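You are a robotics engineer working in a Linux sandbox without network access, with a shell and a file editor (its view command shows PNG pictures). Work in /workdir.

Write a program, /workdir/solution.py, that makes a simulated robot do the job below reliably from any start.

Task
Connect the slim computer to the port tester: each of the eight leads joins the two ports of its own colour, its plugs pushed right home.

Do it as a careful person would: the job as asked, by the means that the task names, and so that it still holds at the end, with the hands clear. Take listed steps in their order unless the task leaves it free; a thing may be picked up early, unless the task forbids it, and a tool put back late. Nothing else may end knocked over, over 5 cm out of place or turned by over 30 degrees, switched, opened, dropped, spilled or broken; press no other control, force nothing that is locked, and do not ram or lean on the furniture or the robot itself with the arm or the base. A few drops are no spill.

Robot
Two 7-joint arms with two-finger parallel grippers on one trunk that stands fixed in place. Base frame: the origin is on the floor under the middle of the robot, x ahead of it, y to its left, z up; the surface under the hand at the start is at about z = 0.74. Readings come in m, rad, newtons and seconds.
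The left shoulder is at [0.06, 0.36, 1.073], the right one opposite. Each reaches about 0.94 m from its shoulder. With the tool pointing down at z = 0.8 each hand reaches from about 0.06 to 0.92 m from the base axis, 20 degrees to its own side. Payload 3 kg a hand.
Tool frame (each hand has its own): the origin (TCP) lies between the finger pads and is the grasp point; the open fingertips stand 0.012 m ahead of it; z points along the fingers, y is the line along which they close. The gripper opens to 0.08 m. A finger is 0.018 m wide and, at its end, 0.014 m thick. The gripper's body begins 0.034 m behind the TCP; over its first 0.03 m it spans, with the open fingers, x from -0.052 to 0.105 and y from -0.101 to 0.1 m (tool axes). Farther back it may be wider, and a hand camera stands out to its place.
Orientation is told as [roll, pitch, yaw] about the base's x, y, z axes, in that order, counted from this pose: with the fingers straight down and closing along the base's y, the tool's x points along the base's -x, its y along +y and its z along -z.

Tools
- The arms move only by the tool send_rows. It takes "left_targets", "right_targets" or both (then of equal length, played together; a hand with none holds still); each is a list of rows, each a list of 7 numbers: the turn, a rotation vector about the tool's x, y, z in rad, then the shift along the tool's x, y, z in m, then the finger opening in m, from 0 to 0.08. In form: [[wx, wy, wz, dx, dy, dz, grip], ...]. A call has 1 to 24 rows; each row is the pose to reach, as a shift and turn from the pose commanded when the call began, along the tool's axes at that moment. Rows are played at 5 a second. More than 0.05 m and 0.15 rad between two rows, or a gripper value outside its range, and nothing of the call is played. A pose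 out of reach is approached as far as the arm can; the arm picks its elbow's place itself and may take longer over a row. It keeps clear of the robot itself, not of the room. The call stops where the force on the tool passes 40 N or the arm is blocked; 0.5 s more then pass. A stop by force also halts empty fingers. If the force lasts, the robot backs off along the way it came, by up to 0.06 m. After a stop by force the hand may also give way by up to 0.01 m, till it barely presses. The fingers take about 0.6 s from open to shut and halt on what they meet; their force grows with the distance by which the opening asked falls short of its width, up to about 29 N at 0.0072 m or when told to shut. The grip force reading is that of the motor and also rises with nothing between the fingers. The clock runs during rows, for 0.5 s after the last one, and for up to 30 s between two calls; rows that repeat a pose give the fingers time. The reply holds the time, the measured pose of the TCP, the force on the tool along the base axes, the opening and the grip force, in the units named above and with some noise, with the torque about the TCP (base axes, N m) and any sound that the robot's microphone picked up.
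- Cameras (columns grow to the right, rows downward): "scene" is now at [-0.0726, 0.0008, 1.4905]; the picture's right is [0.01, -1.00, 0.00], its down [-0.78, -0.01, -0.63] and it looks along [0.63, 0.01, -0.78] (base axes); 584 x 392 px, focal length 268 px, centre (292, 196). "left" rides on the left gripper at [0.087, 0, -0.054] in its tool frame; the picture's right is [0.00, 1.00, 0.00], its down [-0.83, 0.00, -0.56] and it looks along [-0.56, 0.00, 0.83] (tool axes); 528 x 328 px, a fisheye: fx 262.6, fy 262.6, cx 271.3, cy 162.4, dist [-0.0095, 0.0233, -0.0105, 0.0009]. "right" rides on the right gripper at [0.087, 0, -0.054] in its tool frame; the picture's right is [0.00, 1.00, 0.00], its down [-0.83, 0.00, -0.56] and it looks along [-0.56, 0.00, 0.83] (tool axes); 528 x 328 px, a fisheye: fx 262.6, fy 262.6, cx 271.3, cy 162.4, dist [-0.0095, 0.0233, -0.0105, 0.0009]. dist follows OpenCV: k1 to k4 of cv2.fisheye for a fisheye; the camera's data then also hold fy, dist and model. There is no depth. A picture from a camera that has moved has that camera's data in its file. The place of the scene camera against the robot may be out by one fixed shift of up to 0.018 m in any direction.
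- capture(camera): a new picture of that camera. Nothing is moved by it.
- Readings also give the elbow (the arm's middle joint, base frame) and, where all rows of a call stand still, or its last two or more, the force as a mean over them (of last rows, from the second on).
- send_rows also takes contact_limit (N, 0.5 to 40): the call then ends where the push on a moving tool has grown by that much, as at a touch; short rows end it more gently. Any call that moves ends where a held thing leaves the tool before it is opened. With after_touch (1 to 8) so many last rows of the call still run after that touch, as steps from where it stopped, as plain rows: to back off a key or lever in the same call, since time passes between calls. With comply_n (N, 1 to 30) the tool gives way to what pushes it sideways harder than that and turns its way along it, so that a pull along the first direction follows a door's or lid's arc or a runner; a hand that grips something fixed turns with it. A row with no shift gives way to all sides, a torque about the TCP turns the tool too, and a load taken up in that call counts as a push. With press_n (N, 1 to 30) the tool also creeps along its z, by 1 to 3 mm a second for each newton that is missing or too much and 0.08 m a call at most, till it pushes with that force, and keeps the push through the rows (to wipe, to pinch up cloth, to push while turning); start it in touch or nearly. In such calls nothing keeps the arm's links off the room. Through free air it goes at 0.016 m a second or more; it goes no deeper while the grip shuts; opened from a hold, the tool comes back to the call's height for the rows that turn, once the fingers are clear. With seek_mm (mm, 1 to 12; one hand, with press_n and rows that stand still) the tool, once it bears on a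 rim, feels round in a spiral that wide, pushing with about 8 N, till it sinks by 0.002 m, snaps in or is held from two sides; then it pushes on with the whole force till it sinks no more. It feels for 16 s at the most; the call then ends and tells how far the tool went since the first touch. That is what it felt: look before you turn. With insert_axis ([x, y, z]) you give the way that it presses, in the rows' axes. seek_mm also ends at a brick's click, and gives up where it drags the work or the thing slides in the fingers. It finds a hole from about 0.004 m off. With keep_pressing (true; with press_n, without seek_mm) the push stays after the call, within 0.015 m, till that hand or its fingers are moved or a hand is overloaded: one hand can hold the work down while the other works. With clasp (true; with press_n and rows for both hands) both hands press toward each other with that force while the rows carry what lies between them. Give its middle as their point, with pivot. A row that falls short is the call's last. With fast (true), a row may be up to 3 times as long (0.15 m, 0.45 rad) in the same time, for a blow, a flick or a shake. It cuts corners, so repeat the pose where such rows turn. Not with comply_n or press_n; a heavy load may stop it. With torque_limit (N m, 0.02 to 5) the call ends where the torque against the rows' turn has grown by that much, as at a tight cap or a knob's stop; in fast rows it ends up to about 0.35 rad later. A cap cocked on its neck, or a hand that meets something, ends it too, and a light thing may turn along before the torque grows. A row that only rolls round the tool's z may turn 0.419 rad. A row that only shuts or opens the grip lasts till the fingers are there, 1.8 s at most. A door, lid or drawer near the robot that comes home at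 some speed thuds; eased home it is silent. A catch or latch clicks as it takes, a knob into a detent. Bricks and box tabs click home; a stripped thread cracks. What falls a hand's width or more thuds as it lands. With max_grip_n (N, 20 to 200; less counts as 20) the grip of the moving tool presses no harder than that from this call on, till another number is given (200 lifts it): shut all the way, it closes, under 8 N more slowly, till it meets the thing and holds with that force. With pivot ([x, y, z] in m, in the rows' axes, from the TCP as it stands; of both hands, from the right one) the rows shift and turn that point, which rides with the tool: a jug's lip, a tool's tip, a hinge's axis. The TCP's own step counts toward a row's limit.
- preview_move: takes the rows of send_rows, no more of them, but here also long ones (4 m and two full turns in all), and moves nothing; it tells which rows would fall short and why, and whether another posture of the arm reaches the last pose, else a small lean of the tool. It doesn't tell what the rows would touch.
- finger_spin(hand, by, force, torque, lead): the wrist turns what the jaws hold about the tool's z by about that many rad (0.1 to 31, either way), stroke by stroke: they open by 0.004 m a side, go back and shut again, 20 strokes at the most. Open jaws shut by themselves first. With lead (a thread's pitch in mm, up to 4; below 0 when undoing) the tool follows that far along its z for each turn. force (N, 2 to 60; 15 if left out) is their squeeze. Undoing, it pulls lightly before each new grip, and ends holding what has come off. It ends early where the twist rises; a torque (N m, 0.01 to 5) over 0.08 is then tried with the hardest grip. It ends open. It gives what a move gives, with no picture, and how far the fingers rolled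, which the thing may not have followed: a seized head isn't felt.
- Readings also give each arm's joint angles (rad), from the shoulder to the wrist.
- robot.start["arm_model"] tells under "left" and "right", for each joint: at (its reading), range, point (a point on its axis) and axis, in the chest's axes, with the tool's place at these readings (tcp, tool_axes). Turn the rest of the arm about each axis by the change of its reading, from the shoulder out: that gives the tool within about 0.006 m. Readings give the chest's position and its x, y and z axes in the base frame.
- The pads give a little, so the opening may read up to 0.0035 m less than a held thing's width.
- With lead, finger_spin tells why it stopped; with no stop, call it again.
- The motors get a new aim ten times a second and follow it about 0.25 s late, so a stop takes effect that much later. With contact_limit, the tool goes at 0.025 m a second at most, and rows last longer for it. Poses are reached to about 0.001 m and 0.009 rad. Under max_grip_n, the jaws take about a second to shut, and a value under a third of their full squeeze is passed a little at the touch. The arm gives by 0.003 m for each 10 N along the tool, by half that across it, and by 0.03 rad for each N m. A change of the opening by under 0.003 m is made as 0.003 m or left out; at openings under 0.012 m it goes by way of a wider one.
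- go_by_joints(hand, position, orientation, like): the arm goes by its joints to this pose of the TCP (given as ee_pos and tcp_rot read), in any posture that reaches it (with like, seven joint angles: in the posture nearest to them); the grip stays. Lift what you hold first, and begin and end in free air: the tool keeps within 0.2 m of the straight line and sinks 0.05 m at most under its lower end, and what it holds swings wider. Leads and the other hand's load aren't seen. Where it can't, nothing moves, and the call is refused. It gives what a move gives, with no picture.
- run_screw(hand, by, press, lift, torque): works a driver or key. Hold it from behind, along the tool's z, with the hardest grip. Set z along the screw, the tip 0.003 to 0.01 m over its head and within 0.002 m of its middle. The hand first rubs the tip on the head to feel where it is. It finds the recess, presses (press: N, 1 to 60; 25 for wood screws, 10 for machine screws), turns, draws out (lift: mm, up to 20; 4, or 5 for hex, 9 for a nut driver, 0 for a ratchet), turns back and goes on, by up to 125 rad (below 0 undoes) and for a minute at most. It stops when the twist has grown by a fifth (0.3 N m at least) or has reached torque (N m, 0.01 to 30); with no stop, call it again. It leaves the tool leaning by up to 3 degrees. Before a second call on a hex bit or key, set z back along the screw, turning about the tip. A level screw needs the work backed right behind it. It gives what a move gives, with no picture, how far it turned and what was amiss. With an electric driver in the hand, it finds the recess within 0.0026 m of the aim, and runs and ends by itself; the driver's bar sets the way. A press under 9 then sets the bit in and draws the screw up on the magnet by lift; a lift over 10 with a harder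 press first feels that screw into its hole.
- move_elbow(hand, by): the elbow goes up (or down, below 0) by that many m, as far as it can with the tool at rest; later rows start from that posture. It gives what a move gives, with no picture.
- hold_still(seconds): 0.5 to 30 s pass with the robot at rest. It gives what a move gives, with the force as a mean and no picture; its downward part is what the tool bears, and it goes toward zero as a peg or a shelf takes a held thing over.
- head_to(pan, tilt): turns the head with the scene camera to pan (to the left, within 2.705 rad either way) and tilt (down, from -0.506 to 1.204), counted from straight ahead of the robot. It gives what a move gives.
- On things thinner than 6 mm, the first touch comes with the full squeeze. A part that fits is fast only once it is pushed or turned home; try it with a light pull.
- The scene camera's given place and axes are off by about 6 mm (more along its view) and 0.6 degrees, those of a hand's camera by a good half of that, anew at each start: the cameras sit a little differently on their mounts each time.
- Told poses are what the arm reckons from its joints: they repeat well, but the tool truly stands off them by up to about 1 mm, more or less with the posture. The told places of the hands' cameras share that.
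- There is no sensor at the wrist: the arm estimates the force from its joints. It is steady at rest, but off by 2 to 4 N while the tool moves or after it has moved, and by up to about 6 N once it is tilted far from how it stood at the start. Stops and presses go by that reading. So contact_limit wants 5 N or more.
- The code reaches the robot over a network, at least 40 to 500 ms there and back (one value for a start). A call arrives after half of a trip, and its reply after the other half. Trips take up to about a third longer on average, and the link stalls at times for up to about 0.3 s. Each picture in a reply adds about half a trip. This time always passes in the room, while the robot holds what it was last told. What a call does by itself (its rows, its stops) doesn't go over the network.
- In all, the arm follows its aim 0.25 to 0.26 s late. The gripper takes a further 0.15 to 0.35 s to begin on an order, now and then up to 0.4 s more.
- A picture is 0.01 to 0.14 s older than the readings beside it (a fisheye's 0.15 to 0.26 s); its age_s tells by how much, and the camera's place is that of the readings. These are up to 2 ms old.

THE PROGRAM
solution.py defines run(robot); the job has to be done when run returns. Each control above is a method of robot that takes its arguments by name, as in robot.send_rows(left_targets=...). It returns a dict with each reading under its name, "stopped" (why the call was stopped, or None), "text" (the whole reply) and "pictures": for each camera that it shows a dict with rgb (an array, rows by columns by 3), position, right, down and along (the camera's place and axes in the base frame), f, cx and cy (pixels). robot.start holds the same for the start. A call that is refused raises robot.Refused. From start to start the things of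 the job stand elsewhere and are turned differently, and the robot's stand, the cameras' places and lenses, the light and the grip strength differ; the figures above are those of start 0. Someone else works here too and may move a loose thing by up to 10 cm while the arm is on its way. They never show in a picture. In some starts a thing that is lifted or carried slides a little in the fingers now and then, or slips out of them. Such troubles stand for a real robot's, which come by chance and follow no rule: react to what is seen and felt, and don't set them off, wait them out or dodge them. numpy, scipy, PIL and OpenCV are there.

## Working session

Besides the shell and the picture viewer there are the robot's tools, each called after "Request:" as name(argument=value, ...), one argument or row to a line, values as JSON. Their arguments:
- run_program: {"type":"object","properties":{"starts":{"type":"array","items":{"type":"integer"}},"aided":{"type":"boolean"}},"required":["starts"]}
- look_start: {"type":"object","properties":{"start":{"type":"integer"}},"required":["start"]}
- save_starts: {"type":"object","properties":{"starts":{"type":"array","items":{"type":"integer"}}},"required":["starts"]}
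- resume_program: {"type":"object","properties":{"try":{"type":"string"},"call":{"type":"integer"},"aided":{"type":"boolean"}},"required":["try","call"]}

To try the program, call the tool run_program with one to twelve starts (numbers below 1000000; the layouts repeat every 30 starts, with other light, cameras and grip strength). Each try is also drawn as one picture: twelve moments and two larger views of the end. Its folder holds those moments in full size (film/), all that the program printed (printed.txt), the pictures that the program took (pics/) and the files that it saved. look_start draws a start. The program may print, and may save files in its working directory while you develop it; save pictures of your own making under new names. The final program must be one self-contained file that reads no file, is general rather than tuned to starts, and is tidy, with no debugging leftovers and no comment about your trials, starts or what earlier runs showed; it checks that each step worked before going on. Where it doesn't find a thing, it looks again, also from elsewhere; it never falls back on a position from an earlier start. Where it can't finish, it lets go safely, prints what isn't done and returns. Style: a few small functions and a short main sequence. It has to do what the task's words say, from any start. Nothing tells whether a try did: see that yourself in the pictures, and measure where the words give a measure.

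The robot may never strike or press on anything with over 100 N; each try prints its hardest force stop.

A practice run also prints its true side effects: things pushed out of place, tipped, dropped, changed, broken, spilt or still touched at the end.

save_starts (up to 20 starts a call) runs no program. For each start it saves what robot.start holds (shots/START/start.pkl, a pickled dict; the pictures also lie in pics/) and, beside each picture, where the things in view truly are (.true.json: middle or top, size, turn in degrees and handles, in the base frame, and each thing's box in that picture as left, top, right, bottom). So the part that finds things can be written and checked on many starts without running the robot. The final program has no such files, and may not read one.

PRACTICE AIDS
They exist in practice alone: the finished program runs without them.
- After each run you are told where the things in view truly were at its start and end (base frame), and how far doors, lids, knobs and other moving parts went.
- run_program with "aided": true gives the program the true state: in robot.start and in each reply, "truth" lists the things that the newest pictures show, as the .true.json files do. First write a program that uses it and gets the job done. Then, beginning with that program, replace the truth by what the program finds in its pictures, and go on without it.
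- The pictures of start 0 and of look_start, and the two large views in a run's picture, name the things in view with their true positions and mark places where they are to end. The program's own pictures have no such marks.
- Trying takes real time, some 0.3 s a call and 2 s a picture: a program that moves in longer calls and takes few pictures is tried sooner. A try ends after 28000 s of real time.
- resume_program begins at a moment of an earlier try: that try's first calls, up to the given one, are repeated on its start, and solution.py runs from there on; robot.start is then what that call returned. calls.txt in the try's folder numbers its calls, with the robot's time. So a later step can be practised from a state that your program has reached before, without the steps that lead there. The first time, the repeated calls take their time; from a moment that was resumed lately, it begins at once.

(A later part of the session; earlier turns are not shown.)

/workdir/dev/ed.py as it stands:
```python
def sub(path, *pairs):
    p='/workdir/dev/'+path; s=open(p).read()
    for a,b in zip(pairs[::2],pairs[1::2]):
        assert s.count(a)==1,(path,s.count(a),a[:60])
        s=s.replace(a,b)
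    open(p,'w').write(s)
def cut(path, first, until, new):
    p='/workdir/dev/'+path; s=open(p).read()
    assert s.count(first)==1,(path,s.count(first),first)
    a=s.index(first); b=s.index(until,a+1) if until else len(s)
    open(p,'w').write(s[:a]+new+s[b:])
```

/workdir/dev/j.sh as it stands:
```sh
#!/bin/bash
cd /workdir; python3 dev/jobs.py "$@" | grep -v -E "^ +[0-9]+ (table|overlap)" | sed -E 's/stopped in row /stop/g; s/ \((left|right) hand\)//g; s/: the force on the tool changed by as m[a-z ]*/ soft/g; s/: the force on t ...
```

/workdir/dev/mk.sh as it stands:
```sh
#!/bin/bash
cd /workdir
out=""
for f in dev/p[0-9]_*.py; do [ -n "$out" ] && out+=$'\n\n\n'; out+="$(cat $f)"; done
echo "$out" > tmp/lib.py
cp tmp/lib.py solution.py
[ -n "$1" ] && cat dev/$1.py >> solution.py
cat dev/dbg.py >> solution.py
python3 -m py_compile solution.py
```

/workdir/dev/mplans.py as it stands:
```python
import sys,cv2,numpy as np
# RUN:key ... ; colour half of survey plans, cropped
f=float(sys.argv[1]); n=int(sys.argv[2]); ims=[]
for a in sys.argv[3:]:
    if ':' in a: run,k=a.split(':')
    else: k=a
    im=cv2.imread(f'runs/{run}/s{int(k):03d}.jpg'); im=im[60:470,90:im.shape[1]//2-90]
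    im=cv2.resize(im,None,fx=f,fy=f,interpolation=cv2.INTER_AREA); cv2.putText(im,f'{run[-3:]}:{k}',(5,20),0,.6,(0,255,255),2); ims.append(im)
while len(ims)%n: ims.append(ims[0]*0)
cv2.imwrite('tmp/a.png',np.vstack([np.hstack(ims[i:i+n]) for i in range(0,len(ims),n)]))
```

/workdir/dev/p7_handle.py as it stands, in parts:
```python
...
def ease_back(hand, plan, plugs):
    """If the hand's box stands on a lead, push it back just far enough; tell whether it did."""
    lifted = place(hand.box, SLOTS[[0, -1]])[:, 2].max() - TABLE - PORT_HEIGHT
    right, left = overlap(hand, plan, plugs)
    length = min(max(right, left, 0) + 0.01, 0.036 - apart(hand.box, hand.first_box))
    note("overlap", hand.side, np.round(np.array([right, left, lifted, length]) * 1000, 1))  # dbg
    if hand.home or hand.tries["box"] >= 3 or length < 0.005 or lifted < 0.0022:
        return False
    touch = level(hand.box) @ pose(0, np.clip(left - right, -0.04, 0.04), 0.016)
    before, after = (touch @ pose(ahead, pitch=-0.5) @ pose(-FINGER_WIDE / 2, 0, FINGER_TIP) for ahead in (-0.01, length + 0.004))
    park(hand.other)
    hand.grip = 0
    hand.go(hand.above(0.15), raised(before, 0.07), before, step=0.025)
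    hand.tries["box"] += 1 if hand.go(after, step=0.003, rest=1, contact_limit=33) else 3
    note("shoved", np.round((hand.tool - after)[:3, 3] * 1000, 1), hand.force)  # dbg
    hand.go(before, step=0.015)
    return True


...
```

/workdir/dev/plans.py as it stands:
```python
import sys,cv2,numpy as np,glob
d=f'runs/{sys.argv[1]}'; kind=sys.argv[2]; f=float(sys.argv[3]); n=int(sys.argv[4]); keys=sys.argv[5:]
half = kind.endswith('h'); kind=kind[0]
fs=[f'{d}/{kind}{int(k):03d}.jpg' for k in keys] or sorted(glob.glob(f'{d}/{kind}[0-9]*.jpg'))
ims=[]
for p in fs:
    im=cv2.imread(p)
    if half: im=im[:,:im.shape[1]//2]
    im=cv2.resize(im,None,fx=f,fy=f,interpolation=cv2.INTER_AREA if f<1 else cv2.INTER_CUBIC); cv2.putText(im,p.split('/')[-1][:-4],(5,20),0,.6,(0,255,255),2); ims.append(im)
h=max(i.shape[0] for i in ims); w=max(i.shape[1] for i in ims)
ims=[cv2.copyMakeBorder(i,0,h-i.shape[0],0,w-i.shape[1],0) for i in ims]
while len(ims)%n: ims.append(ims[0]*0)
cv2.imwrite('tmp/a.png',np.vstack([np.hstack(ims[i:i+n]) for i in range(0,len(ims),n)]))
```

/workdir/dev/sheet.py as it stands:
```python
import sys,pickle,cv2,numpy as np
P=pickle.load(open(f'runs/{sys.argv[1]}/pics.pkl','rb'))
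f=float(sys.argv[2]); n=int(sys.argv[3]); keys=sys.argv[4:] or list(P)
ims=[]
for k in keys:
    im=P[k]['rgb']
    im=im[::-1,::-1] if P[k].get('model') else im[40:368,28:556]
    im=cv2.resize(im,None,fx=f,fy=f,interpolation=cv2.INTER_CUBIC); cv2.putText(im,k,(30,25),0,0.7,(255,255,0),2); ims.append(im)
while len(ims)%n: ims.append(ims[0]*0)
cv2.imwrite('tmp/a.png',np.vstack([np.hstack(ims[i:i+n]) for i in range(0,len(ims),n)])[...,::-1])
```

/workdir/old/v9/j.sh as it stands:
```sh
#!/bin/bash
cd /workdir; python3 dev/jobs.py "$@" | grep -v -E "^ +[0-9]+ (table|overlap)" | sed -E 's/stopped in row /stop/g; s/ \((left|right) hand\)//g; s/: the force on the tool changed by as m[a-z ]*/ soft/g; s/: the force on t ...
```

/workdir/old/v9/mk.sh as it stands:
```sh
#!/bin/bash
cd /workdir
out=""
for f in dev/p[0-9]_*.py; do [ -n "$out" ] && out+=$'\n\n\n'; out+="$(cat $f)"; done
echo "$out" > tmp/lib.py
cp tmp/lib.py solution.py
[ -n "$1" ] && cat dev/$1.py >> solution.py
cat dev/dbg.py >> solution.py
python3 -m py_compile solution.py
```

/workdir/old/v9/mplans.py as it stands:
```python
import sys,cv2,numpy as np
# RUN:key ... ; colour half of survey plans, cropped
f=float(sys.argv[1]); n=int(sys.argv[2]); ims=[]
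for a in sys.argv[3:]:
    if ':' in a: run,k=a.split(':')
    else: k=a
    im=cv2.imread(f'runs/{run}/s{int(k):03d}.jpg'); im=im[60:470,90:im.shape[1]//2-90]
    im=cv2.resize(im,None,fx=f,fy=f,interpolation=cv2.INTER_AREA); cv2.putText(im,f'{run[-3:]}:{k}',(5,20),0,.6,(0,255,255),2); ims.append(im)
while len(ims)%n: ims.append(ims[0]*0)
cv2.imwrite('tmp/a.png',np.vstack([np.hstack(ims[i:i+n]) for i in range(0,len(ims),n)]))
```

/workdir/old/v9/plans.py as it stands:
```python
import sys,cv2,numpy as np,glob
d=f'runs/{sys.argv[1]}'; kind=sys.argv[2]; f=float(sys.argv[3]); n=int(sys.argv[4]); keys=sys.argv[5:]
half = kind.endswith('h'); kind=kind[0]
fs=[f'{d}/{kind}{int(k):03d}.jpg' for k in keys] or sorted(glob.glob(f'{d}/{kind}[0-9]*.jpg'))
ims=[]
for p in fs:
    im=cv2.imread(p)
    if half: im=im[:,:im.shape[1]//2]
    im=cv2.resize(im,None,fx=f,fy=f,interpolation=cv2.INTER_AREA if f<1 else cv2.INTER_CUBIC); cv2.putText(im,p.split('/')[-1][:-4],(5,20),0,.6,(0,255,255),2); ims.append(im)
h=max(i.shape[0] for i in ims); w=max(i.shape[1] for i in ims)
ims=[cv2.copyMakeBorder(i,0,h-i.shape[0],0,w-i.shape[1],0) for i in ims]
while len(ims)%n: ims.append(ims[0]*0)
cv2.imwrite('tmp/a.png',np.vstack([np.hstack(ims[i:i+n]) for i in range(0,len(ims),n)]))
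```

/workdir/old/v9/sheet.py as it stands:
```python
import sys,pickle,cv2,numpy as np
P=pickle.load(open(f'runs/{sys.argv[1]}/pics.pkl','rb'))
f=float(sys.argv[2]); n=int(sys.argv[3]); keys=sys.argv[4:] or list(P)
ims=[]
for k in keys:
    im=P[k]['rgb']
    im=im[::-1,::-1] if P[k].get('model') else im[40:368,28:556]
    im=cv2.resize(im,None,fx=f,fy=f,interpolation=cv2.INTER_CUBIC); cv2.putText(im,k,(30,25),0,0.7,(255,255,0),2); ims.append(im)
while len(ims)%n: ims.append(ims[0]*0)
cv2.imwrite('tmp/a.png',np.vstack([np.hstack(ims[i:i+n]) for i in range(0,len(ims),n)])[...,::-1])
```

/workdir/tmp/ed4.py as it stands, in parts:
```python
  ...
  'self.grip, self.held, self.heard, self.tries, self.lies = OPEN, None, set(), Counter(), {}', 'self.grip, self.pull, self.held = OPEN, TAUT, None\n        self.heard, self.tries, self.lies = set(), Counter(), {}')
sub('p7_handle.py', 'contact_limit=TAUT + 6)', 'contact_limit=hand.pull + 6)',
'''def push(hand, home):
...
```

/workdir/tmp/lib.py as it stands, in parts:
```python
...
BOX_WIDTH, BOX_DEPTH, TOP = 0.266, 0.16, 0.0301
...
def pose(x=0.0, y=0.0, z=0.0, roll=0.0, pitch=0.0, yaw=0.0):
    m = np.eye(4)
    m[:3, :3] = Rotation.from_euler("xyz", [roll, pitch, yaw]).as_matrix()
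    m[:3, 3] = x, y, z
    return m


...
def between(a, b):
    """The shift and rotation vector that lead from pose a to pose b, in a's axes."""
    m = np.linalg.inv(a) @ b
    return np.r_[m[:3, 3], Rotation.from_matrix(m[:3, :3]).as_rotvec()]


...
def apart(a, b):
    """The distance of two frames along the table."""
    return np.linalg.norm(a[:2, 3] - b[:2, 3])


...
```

View /workdir/tmp/a.png

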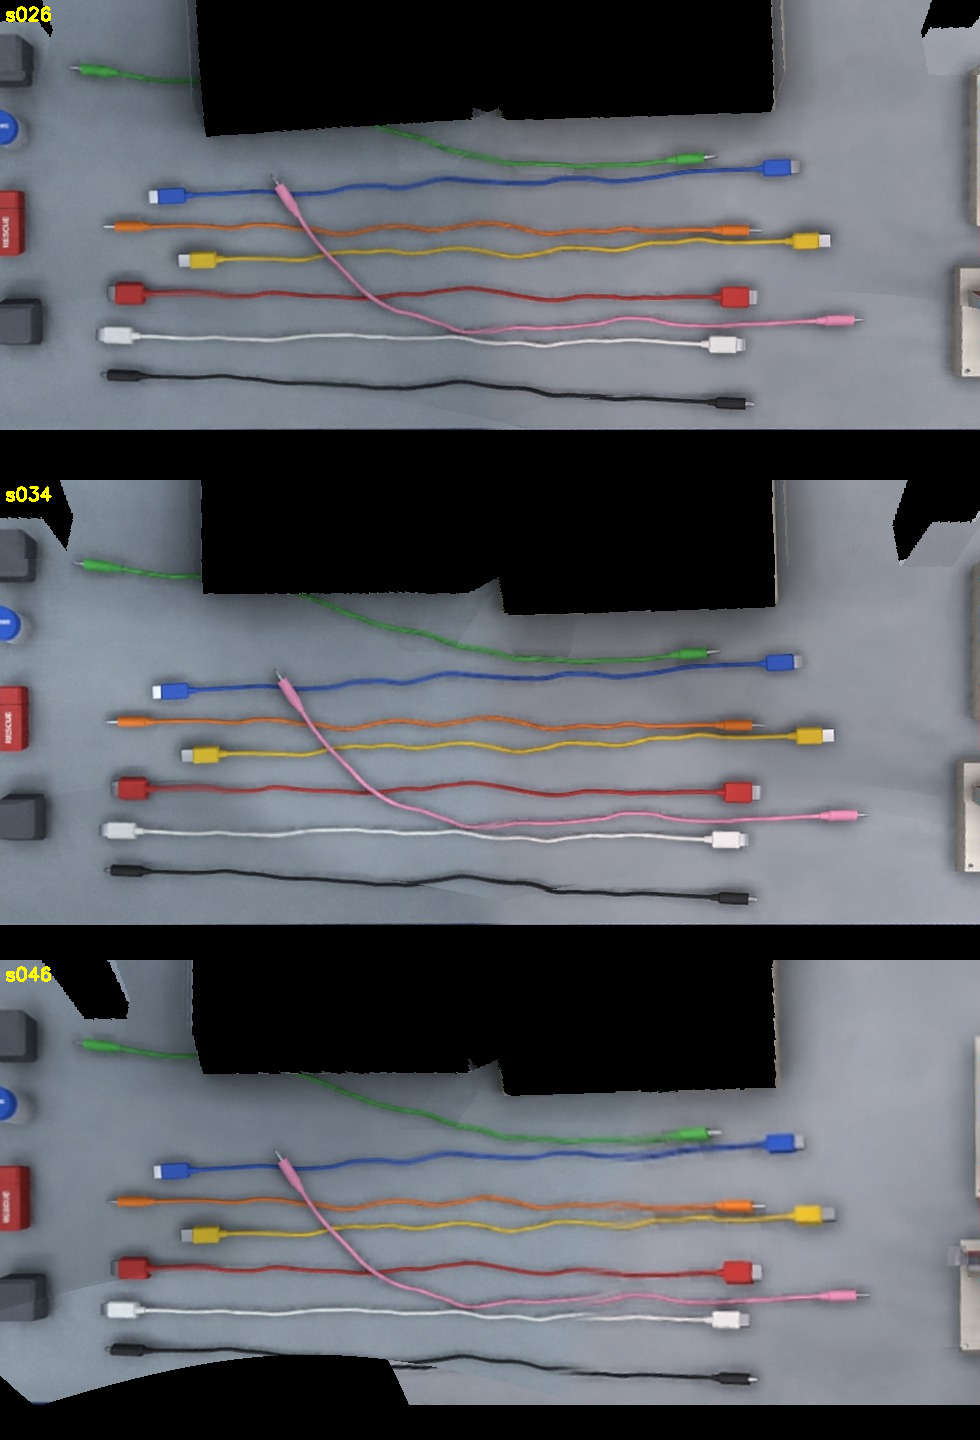

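```bash
cd /workdir; for r in runs/03[3-9]* runs/04*; do if grep -q shoved $r/log.txt; then echo $r; grep -v reply $r/log.txt | grep -B1 -A5 "shoved" | grep -E "overlap|shoved|box" | cut -c1-110 | head -8; fi; done 2>/dev/null | head -90
```

```text
runs/033_start94
[46 t=66 p20] overlap right [27.8 21.   4.4 35.8]
[49 t=78 p20] shoved [-20.1   4.6  -0.9] [-1.4  0.6 -0.5]
[56 t=84 p24] box left 192 [-0.3 -0.2  0.2  0.3  0.2  0.1] 0.88
[56 t=84 p24] box right 172 [ 20.7   2.    0.5   1.5  -4.5 -19.4] 0.87
[56 t=84 p24] overlap left [ -9.  -30.   -0.4  10. ]
[56 t=84 p24] overlap right [10.9 -1.7  4.4 15.1]
[59 t=95 p24] shoved [-16.2   3.5  -2.7] [0.2 1.1 1. ]
[66 t=101 p28] box left 173 [ 0.3  0.1 -0.4 -0.6  0.4 -0.6] 0.88
runs/033_start95
[191 t=306 p68] overlap left [-79.1  26.4  -1.6  35.7]
[194 t=318 p68] shoved [-38.8  -1.6  -3.9] [-3.9  2.6 -1.5]
[201 t=325 p72] box left 140 [ 1.4  0.4  0.3 -1.1 -0.  -0.4] 0.91
[201 t=325 p72] box right 204 [-0.   0.3 -0.3 -0.   0.6  0.3] 0.82
[201 t=325 p72] overlap left [-79.4 -70.7  -1.3  10. ]
[201 t=325 p72] overlap right [-67.2 -74.1  -0.1  10. ]
runs/038_start151
[49 t=72 p22] overlap left [-48.5  24.3   4.1  34.3]
[52 t=85 p22] shoved [-23.2   3.6  -1.7] [-1.   1.7  1.1]
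[59 t=91 p26] box left 196 [ 13.6  10.5  -0.2   1.5  -2.5 -95.2] 0.84
[59 t=91 p26] box right 199 [ 0.2 -0.  -0.1  0.2  0.2  0.5] 0.75
[59 t=91 p26] overlap left [-43.5   5.3   3.6  15.3]
[59 t=91 p26] overlap right [-65.5 -46.8   0.1  10. ]
runs/042_start16
[55 t=96 p26] overlap left [-39.8  52.7   4.2  35.9]
[58 t=112 p26] shoved [-7.5  0.7 -3.1] [-20.3   1.9   3.5]
[65 t=121 p30] box left 162 [ 30.4   4.1  -0.3  -4.5  -1.4 -63. ] 0.82
[65 t=121 p30] box right 213 [-0.   0.2  0.  -1.1 -0.3 -0.4] 0.87
[71 t=131 p34] overlap left [-49.8  14.3   3.4   5.4]
[74 t=144 p34] shoved [-9.2 -1.6 -3.5] [-26.8  -1.3   3.1]
[81 t=153 p38] box left 179 [-0.4  0.6 -0.3  1.4  0.1  2.5] 0.86
[81 t=153 p38] box right 196 [ 0.1  0.  -0.2 -0.1  0.4 -0.6] 0.88
```

```bash
cd /workdir; python3 - <<'E'
import sys; sys.path.insert(0,'/workdir/dev')
from ed import *
sub('p7_handle.py',
'''    length = min(max(right, left, 0) + 0.01, 0.036 - apart(hand.box, hand.first_box))
''','''    moved = between(hand.first_box @ pose(BOX_DEPTH / 2), hand.box @ pose(BOX_DEPTH / 2))
    length = min(max(right, left, 0) + 0.01, 0.03, 0.046 - np.linalg.norm(moved[:2]))
''',
'hand.tries["box"] >= 3 or length < 0.005','hand.tries["box"] >= 5 or length < 0.003',
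'''pose(0, np.clip(left - right, -0.04, 0.04), 0.016)''','''pose(0, np.clip(left - right, -0.08, 0.08) * (abs(moved[5]) < 0.2), 0.016)''',
'length + 0.004))','length + 0.006))',
'contact_limit=33) else 3','contact_limit=33) else 2')
E
dev/mk.sh e7; W=200 dev/j.sh 042_start15 | head -60; ls runs/042_start15/s*.jpg | head -50 | xargs -n1 basename | tr '\n' ' '
```

```text
== 042_start15
   20 left 5.9 blaredbluwhiyelgrepinora [0.623 0.2204 0.7814 -0.0031 -0.0026 0.0008] 0.19 [1. 1. 1. 1. 1. 1. 1. 1.]
   39 right 4.9 blublayelredpinwhioragre [0.6125 -0.0799 0.7822 -0.0034 0.0019 0.0627] 0.15 [1. 1. 1. 1. 1. 0.7 1. 1.]
56 p26 Rgre rake 1.8: fit0.82 rake len0.077 <stop10 soft>
79 p34 Rora rake 2.4: fit0.42 NOWAY
94 p40 Rora rake 4.2: NOWAY
115 p50 Lblu insert 1.0: fit0.9 insert(1.0 b23) w14.8
124 p52 Rblu insert 0.0: fit0.88 insert(0.0 b23) w15.1 e0.1/-0.011 OK-0.5 e0.5/0.006 OK0.2
175 p60 Rora rake 3.9: fit0.45 rake len0.112
197 p68 Rgre insert 0.1: fit0.82 insert(0.14 b14) w8.7
206 p70 Lgre insert 0.0: fit0.82 insert(0.56 b28 p0.34) w8.7 e0.4/0.075 OK0.3 e1.3/0.014 OK-0.5
262 p78 Lbla insert 1.09: fit0.74 insert(2.06 b25) w10.5
272 p80 Rbla insert 0.0: fit0.86 insert(0.0 b25) w10.5 e-0.7/-0.007 ~ OK0.1 e0.6/0.0 OK0.1
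326 p88 Lpin insert 0.0: fit0.78 insert(0.0 b21) w8.7
336 p90 Rpin insert 0.0: fit0.8 insert(0.0 b21) w8.7 e0.4/0.002 OK-0.2 e1.6/0.028 OK0.2
395 p98 Lwhi insert 0.21: fit0.81 roll0.2 insert(0.21 b39) r5.4 r5.6 w5.6
409 p100 Rwhi insert 0.0: fit0.84 up[1.4, 2.7] insert(0.0 b23) w15.1 e-0.1/-0.039 OK-0.1 e0.8/-0.014 OK-0.3 noway:Rora
468 p112 Rred insert 1.0: fit0.88 insert(1.0 b23) w19.0
478 p114 Lred insert 0.21: fit0.9 insert(0.34 b39) r5.8 w5.8 e0.7/-0.008 OK-0.4 BOXl75[-0.3, -0.2, -0.3, 2.4] e-0.4/-0.017 OK0.8 noway:Rora
540 p126 Lyel insert 0.21: fit0.88 insert(0.3 b37) r6.0 w6.0
551 p128 Ryel insert 0.21: fit0.89 insert(0.25 b37) r6.0 w6.0 e-0.8/-0.008 ~ OK0.4 e0.0/0.004 OK0.9 noway:Rora [seat right red 1.2]
   647 PRESS right red 0.0012000000000000014
 r5.8 w5.8 ~ noway:Rora
   702 Not plugged in on the left: orange
   702 Not plugged in on the right: orange
s022.jpg s026.jpg s034.jpg s040.jpg s046.jpg s050.jpg s060.jpg s068.jpg s078.jpg s088.jpg s098.jpg s108.jpg s112.jpg s122.jpg s126.jpg s136.jpg s140.jpg s158.jpg s162.jpg 
```

```bash
cd /workdir; python3 dev/plans.py 042_start15 sh 0.9 2 026 034 068 162; cp tmp/a.png tmp/b.png; python3 dev/sheet.py 042_start15 1.0 2 34 35 62 63
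```

```text
(no output)
```

View /workdir/tmp/b.png

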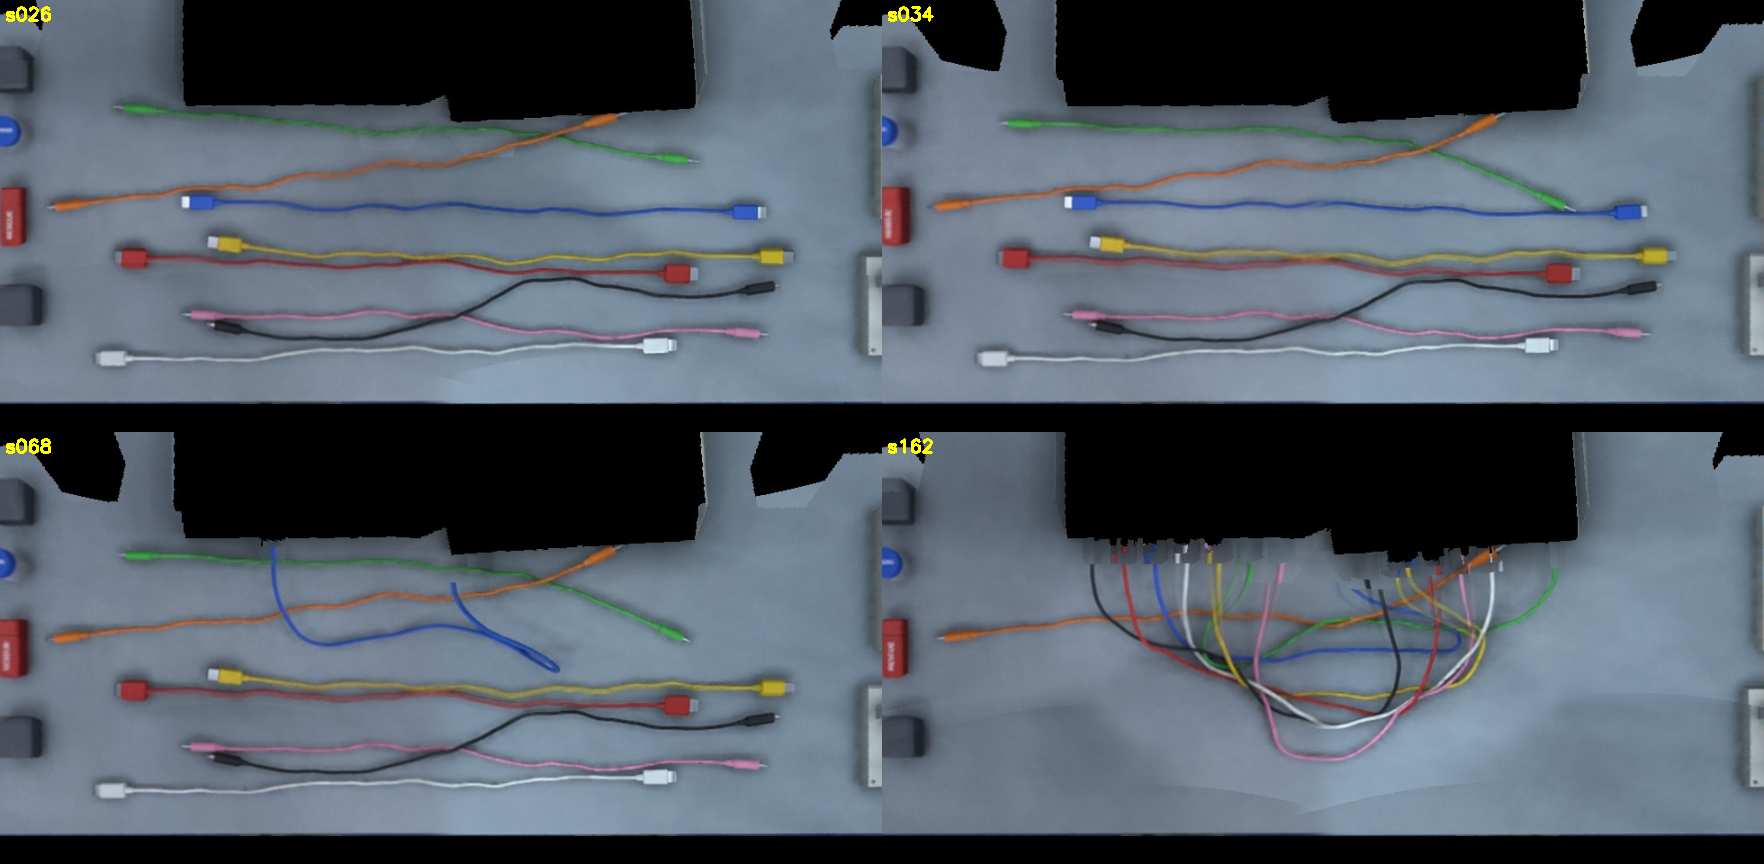

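View /workdir/tmp/a.png

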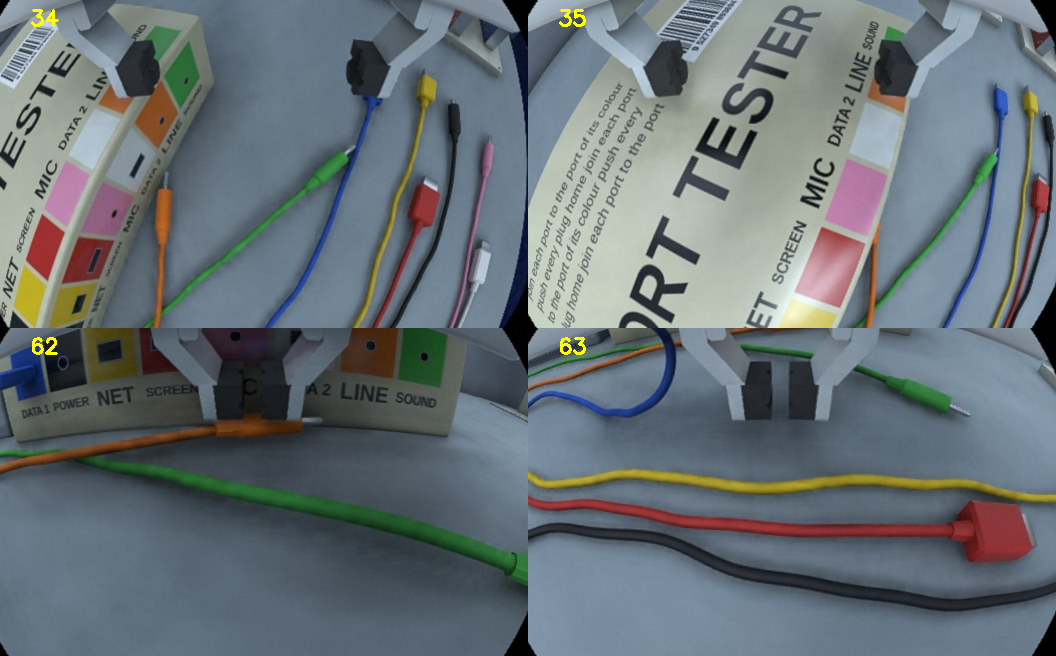

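```bash
cd /workdir; W=180 dev/j.sh 042_start14 042_start17 | grep -v "^ <" | sed 's/<left far>//g; s/<right far>//g' | head -90
```

```text
== 042_start14
   20 left 4.8 blaredbluwhiyelgrepinora [0.6019 0.2157 0.781 0.0013 0.0024 0.1534] 0.14 [1. 1. 1. 0.9 1. 1. 1. 1.]
   39 right 4.7 blublayelredpinwhioragre [0.6004 -0.0864 0.7814 -0.0007 0.0048 -0.0849] 0.17 [1. 1. 1. 1. 1. 0.5 1. 1.]
56 p26 Rgre rake 3.8: fit0.82 rake len0.092
79 p34 Lyel insert 1.0: fit0.87 insert(1.0 b21) w14.0
89 p36 Ryel insert 0.0: fit0.88 insert(0.0 b21) w14.0 e-0.8/-0.0 OK-0.0 e-0.5/-0.001 OK0.4
147 p44 Rblu insert 1.0: fit0.84 insert(1.0 b23) w14.8
157 p46 Lblu insert 0.06: fit0.9 insert(0.1 b23 p0.17) w15.2 e2.9/-0.012 x-9.7 x-9.8 x-7.3 x-7.0 ~ OK0.6 e-1.2/-0.003 OK0.0
243 p58 Lbla insert 0.0: fit0.88 insert(0.0 b25) w10.5
252 p60 Rbla insert 0.0: fit0.86 insert(0.0 b25) w10.9 e-1.4/0.021 ~ OK0.4 e-0.5/0.049 OK0.9
307 p68 Lred insert 0.21: fit0.9 insert(0.21 b39) r5.9 w5.9
318 p70 Rred insert 0.21: fit0.91 insert(0.21 b39) r5.9 w5.9 e-1.8/0.01 OK1.8 e-0.8/-0.005 OK0.3
374 p78 Lpin insert 0.0: fit0.79 insert(0.0 b21) w8.6
383 p80 Rpin insert 0.0: fit0.77 insert(0.0 b21) w8.6 e-1.2/0.025 ~ OK0.7 e-1.0/0.037 OK1.6
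441 p88 Lwhi insert 0.21: fit0.84 insert(0.21 b39) r5.9 w5.9
453 p90 Rwhi insert 0.0: fit0.87 insert(0.0 b23) w15.2 e-1.1/0.003 OK1.2 e0.4/0.003 OK-0.1
507 p98 Rgre insert 3.0: fit0.8 up[0.6, 2.3] insert(3.0 b21) <stop7 soft> dn5.9
533 p106 Rora insert 3.0: fit0.82 insert(3.0 b21) <stop5 soft> dn6.8
560 p114 Rgre insert 3.83: fit0.81 insert(3.83 b17) <stop6 soft> dn7.0
587 p122 Rgre move 4.32: fit0.8 move(4.32 b28) <stop7 soft> dn6.5
611 p130 Rora insert 3.89: fit0.83 insert(3.89 b14) <stop7 soft> dn6.7
638 p138 Rgre insert 4.6: fit0.82 insert(4.6 b21) <stop6 soft> dn6.6
665 p146 Rgre rake 4.6: fit0.82 rake len0.027
688 p154 Rora move 4.2: fit0.87 move(4.2 b21) <stop7 soft> dn6.6
711 p162 Rgre move 5.0: fit0.81 up[0.5, 2.4] move(5.0 b21) <stop7 soft> dn6.0
735 p170 Rgre insert 5.52: fit0.79 up[0.0, 2.4] insert(5.52 b28) <stop7 soft> dn5.8
762 p178 Rora insert 4.66: fit0.81 insert(4.69 b14) <stop7 soft> dn6.4
789 p186 Rgre move 5.8: fit0.81 move(5.8 b21) <stop6 soft> dn6.7
813 p194 Rgre insert 6.29: fit0.82 insert(6.29 b14) <stop6 soft> dn6.6
840 p202 Rora move 5.06: fit0.83 move(5.12 b28) <stop6 soft> dn6.7
864 p210 Rora tug 3.66: <stop12 soft> tug 0.0031
884 p216 Rora insert 2.4: fit0.82 up[0.1, 5.7] insert(2.4 b20) w8.6
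894 p218 Lora insert 0.0: fit0.84 insert(0.0 b21) w9.0 e-0.4/0.051 OK-0.2 e-0.9/-0.001 OK0.6
954 p226 Rgre rake 2.4: fit0.82 rake len0.032
977 p234 Rgre move 3.75: fit0.82 move(3.75 b6) w8.6 put
1000 p240 Rgre tug 3.66: <stop12 soft> tug 0.0027
1020 p246 Lgre rake 0.8: fit0.83 rake len0.107
1042 p254 Rgre tug 3.46: tug 0.0027 <thud>
1069 p264 Rgre tug 4.58: tug 0.0027
1096 p274 Rgre insert 4.58: fit0.81 up[-0.2, 5.7] insert(4.0 b20) w9.0
1106 p276 Lgre insert 2.22: fit0.61 NOWAY put <stop1 HARD>
1132 p286 Lgre tug 2.98: tug 0.0027
1154 p292 Rgre move 4.4: fit0.81 move(4.4 b21) w8.6 put
1177 p298 Rgre insert 4.8: fit0.82 insert(4.8 b21) w9.0
1186 p300 Lgre insert 0.8: fit0.82 insert(0.8 b21) w8.6 e-0.4/0.014 ~ OK1.4 e-0.7/0.009 OK0.6 [seat right blue 1.0]
== 042_start17
   20 left 5.3 blaredbluwhiyelgrepinora [0.7645 0.1258 0.7812 0.0032 0.0031 0.0101] 0.17 [1. 1. 1. 0.8 1. 1. 1. 1.]
   39 right 4.0 blublayelredpinwhioragre [0.7482 -0.1722 0.7818 0.0002 0.0042 -0.0412] 0.21 [1. 1. 0.9 1. 1. 0.5 1. 1.]
50 p22 Rora rake 1.8: fit0.83 rake len0.032
72 p30 Lblu move 3.0: fit0.89 move(3.0 b23) dn1.1 w15.0 put
97 p37 Rgre rake 3.8: fit0.81 rake len0.087
119 p45 Lbla insert 0.0: fit0.87 insert(0.0 b25) w10.5
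129 p47 Rbla insert 0.0: fit0.87 insert(0.0 b25) w10.9 e-0.4/0.067 ~ OK0.5 e0.3/-0.015 OK0.2
183 p55 Lblu insert 1.0: fit0.83 insert(1.31 b23) dn3.3
209 p63 Lpin insert 0.0: fit0.8 insert(0.0 b21) w8.8
219 p65 Rpin insert 0.0: fit0.78 insert(0.0 b21) w8.8 e0.2/0.006 ~ OK0.8 e1.1/-0.018 OK0.4
276 p73 Lblu insert 1.89: fit0.87 insert(1.89 b16) dn2.2 w15.0
286 p75 Rblu insert 0.0: fit0.9 insert(0.0 b23) w15.3 e-0.8/-0.003 OK0.5 e0.4/-0.004 OK-0.2
337 p83 Lwhi insert 0.21: fit0.85 insert(0.21 b39) r5.8 w5.8
349 p85 Rwhi insert 0.0: fit0.87 insert(0.0 b23) w15.3 e-0.3/-0.005 OK0.7 e2.0/0.007 OK0.0
401 p93 Rgre insert 3.0: fit0.84 insert(3.0 b21) <stop6 soft> dn6.8
428 p101 Rred insert 1.15: fit0.89 insert(1.0 b23) w19.0
438 p103 Lred insert 0.21: fit0.91 insert(0.43 b39) r5.8 w5.8 e0.4/0.008 OK-0.5 e0.0/0.007 OK0.6
491 p111 Lyel insert 1.21: fit0.88 move(1.35 b6) w14.3 put
517 p117 Lyel insert 1.01: fit0.89 insert(1.01 b37) r6.1 w6.1
528 p119 Ryel insert 0.21: fit0.87 insert(0.25 b37) r5.8 w5.8 e-0.8/-0.006 ~ OK0.6 e0.2/0.0 OK0.2
588 p127 Rora insert 3.0: fit0.81 insert(3.0 b21) <stop7 soft> dn6.7
614 p135 Rgre insert 3.89: fit0.85 insert(3.83 b17) <stop7 soft> dn6.9
641 p143 Rora insert 3.86: fit0.81 insert(3.89 b14) <stop7 soft> dn6.5
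668 p151 Rgre move 4.32: fit0.85 move(4.32 b28) <stop7 soft> dn6.9
692 p159 Rora move 4.32: fit0.81 move(4.32 b28) <stop7 soft> dn6.4
716 p167 Rgre move 5.15: fit0.85 move(5.15 b6) <stop6 soft> dn6.8
740 p175 Rgre insert 5.31: fit0.85 insert(5.31 b37) <stop6 soft> dn6.7
767 p183 Rgre insert 6.4: fit0.84 move(5.98 b1) <stop6 soft> dn6.7
794 p191 Rora move 5.15: fit0.81 move(5.15 b6) <stop7 soft> dn6.5
818 p199 Rora insert 5.31: fit0.81 insert(5.31 b37) dn3.5
845 p207 Rgre tug 6.66: tug 0.0048
866 p213 Lgre rake 10.3: fit0.82 rake dn1.4 len0.099
889 p221 Lgre move 1.55: fit0.82 move(1.55 b6 p0.34) w8.8 put
912 p227 Rora tug 2.9: tug 0.0027
934 p233 Rora move 2.95: fit0.83 up[0.7, 6.6] move(2.92 b27) w8.5 put
958 p239 Rora insert 2.4: fit0.84 insert(2.4 b21) w8.8
968 p241 Lora insert 1.0: fit0.8 insert(1.0 b21) dn2.1 w8.8 e0.7/0.011 OK-0.0 e3.6/0.007 regrip 0.0088 regrip2 0.0088 w8.8 e-2.1/-0.03 ~ OK3.6
1056 p252 Rgre insert 3.2: fit0.82 insert(3.34 b28) w8.2
1067 p254 Lgre insert 0.0: fit0.82 insert(0.0 b21) w8.5 BOXr81[-0.1, -0.5, 0.4, -0.6] e1.1/0.007 OK-0.5 e-0.6/-0.012 OK0.6  [seat right red 1.0]
```

```bash
cd /workdir; python3 dev/mplans.py 0.62 3 042_start14:26 34 98 042_start17:22 45 127; cp tmp/a.png tmp/b.png; python3 dev/sheet.py 042_start17 1.0 3 127 129 130 135 137 138
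```

```text
(no output)
```

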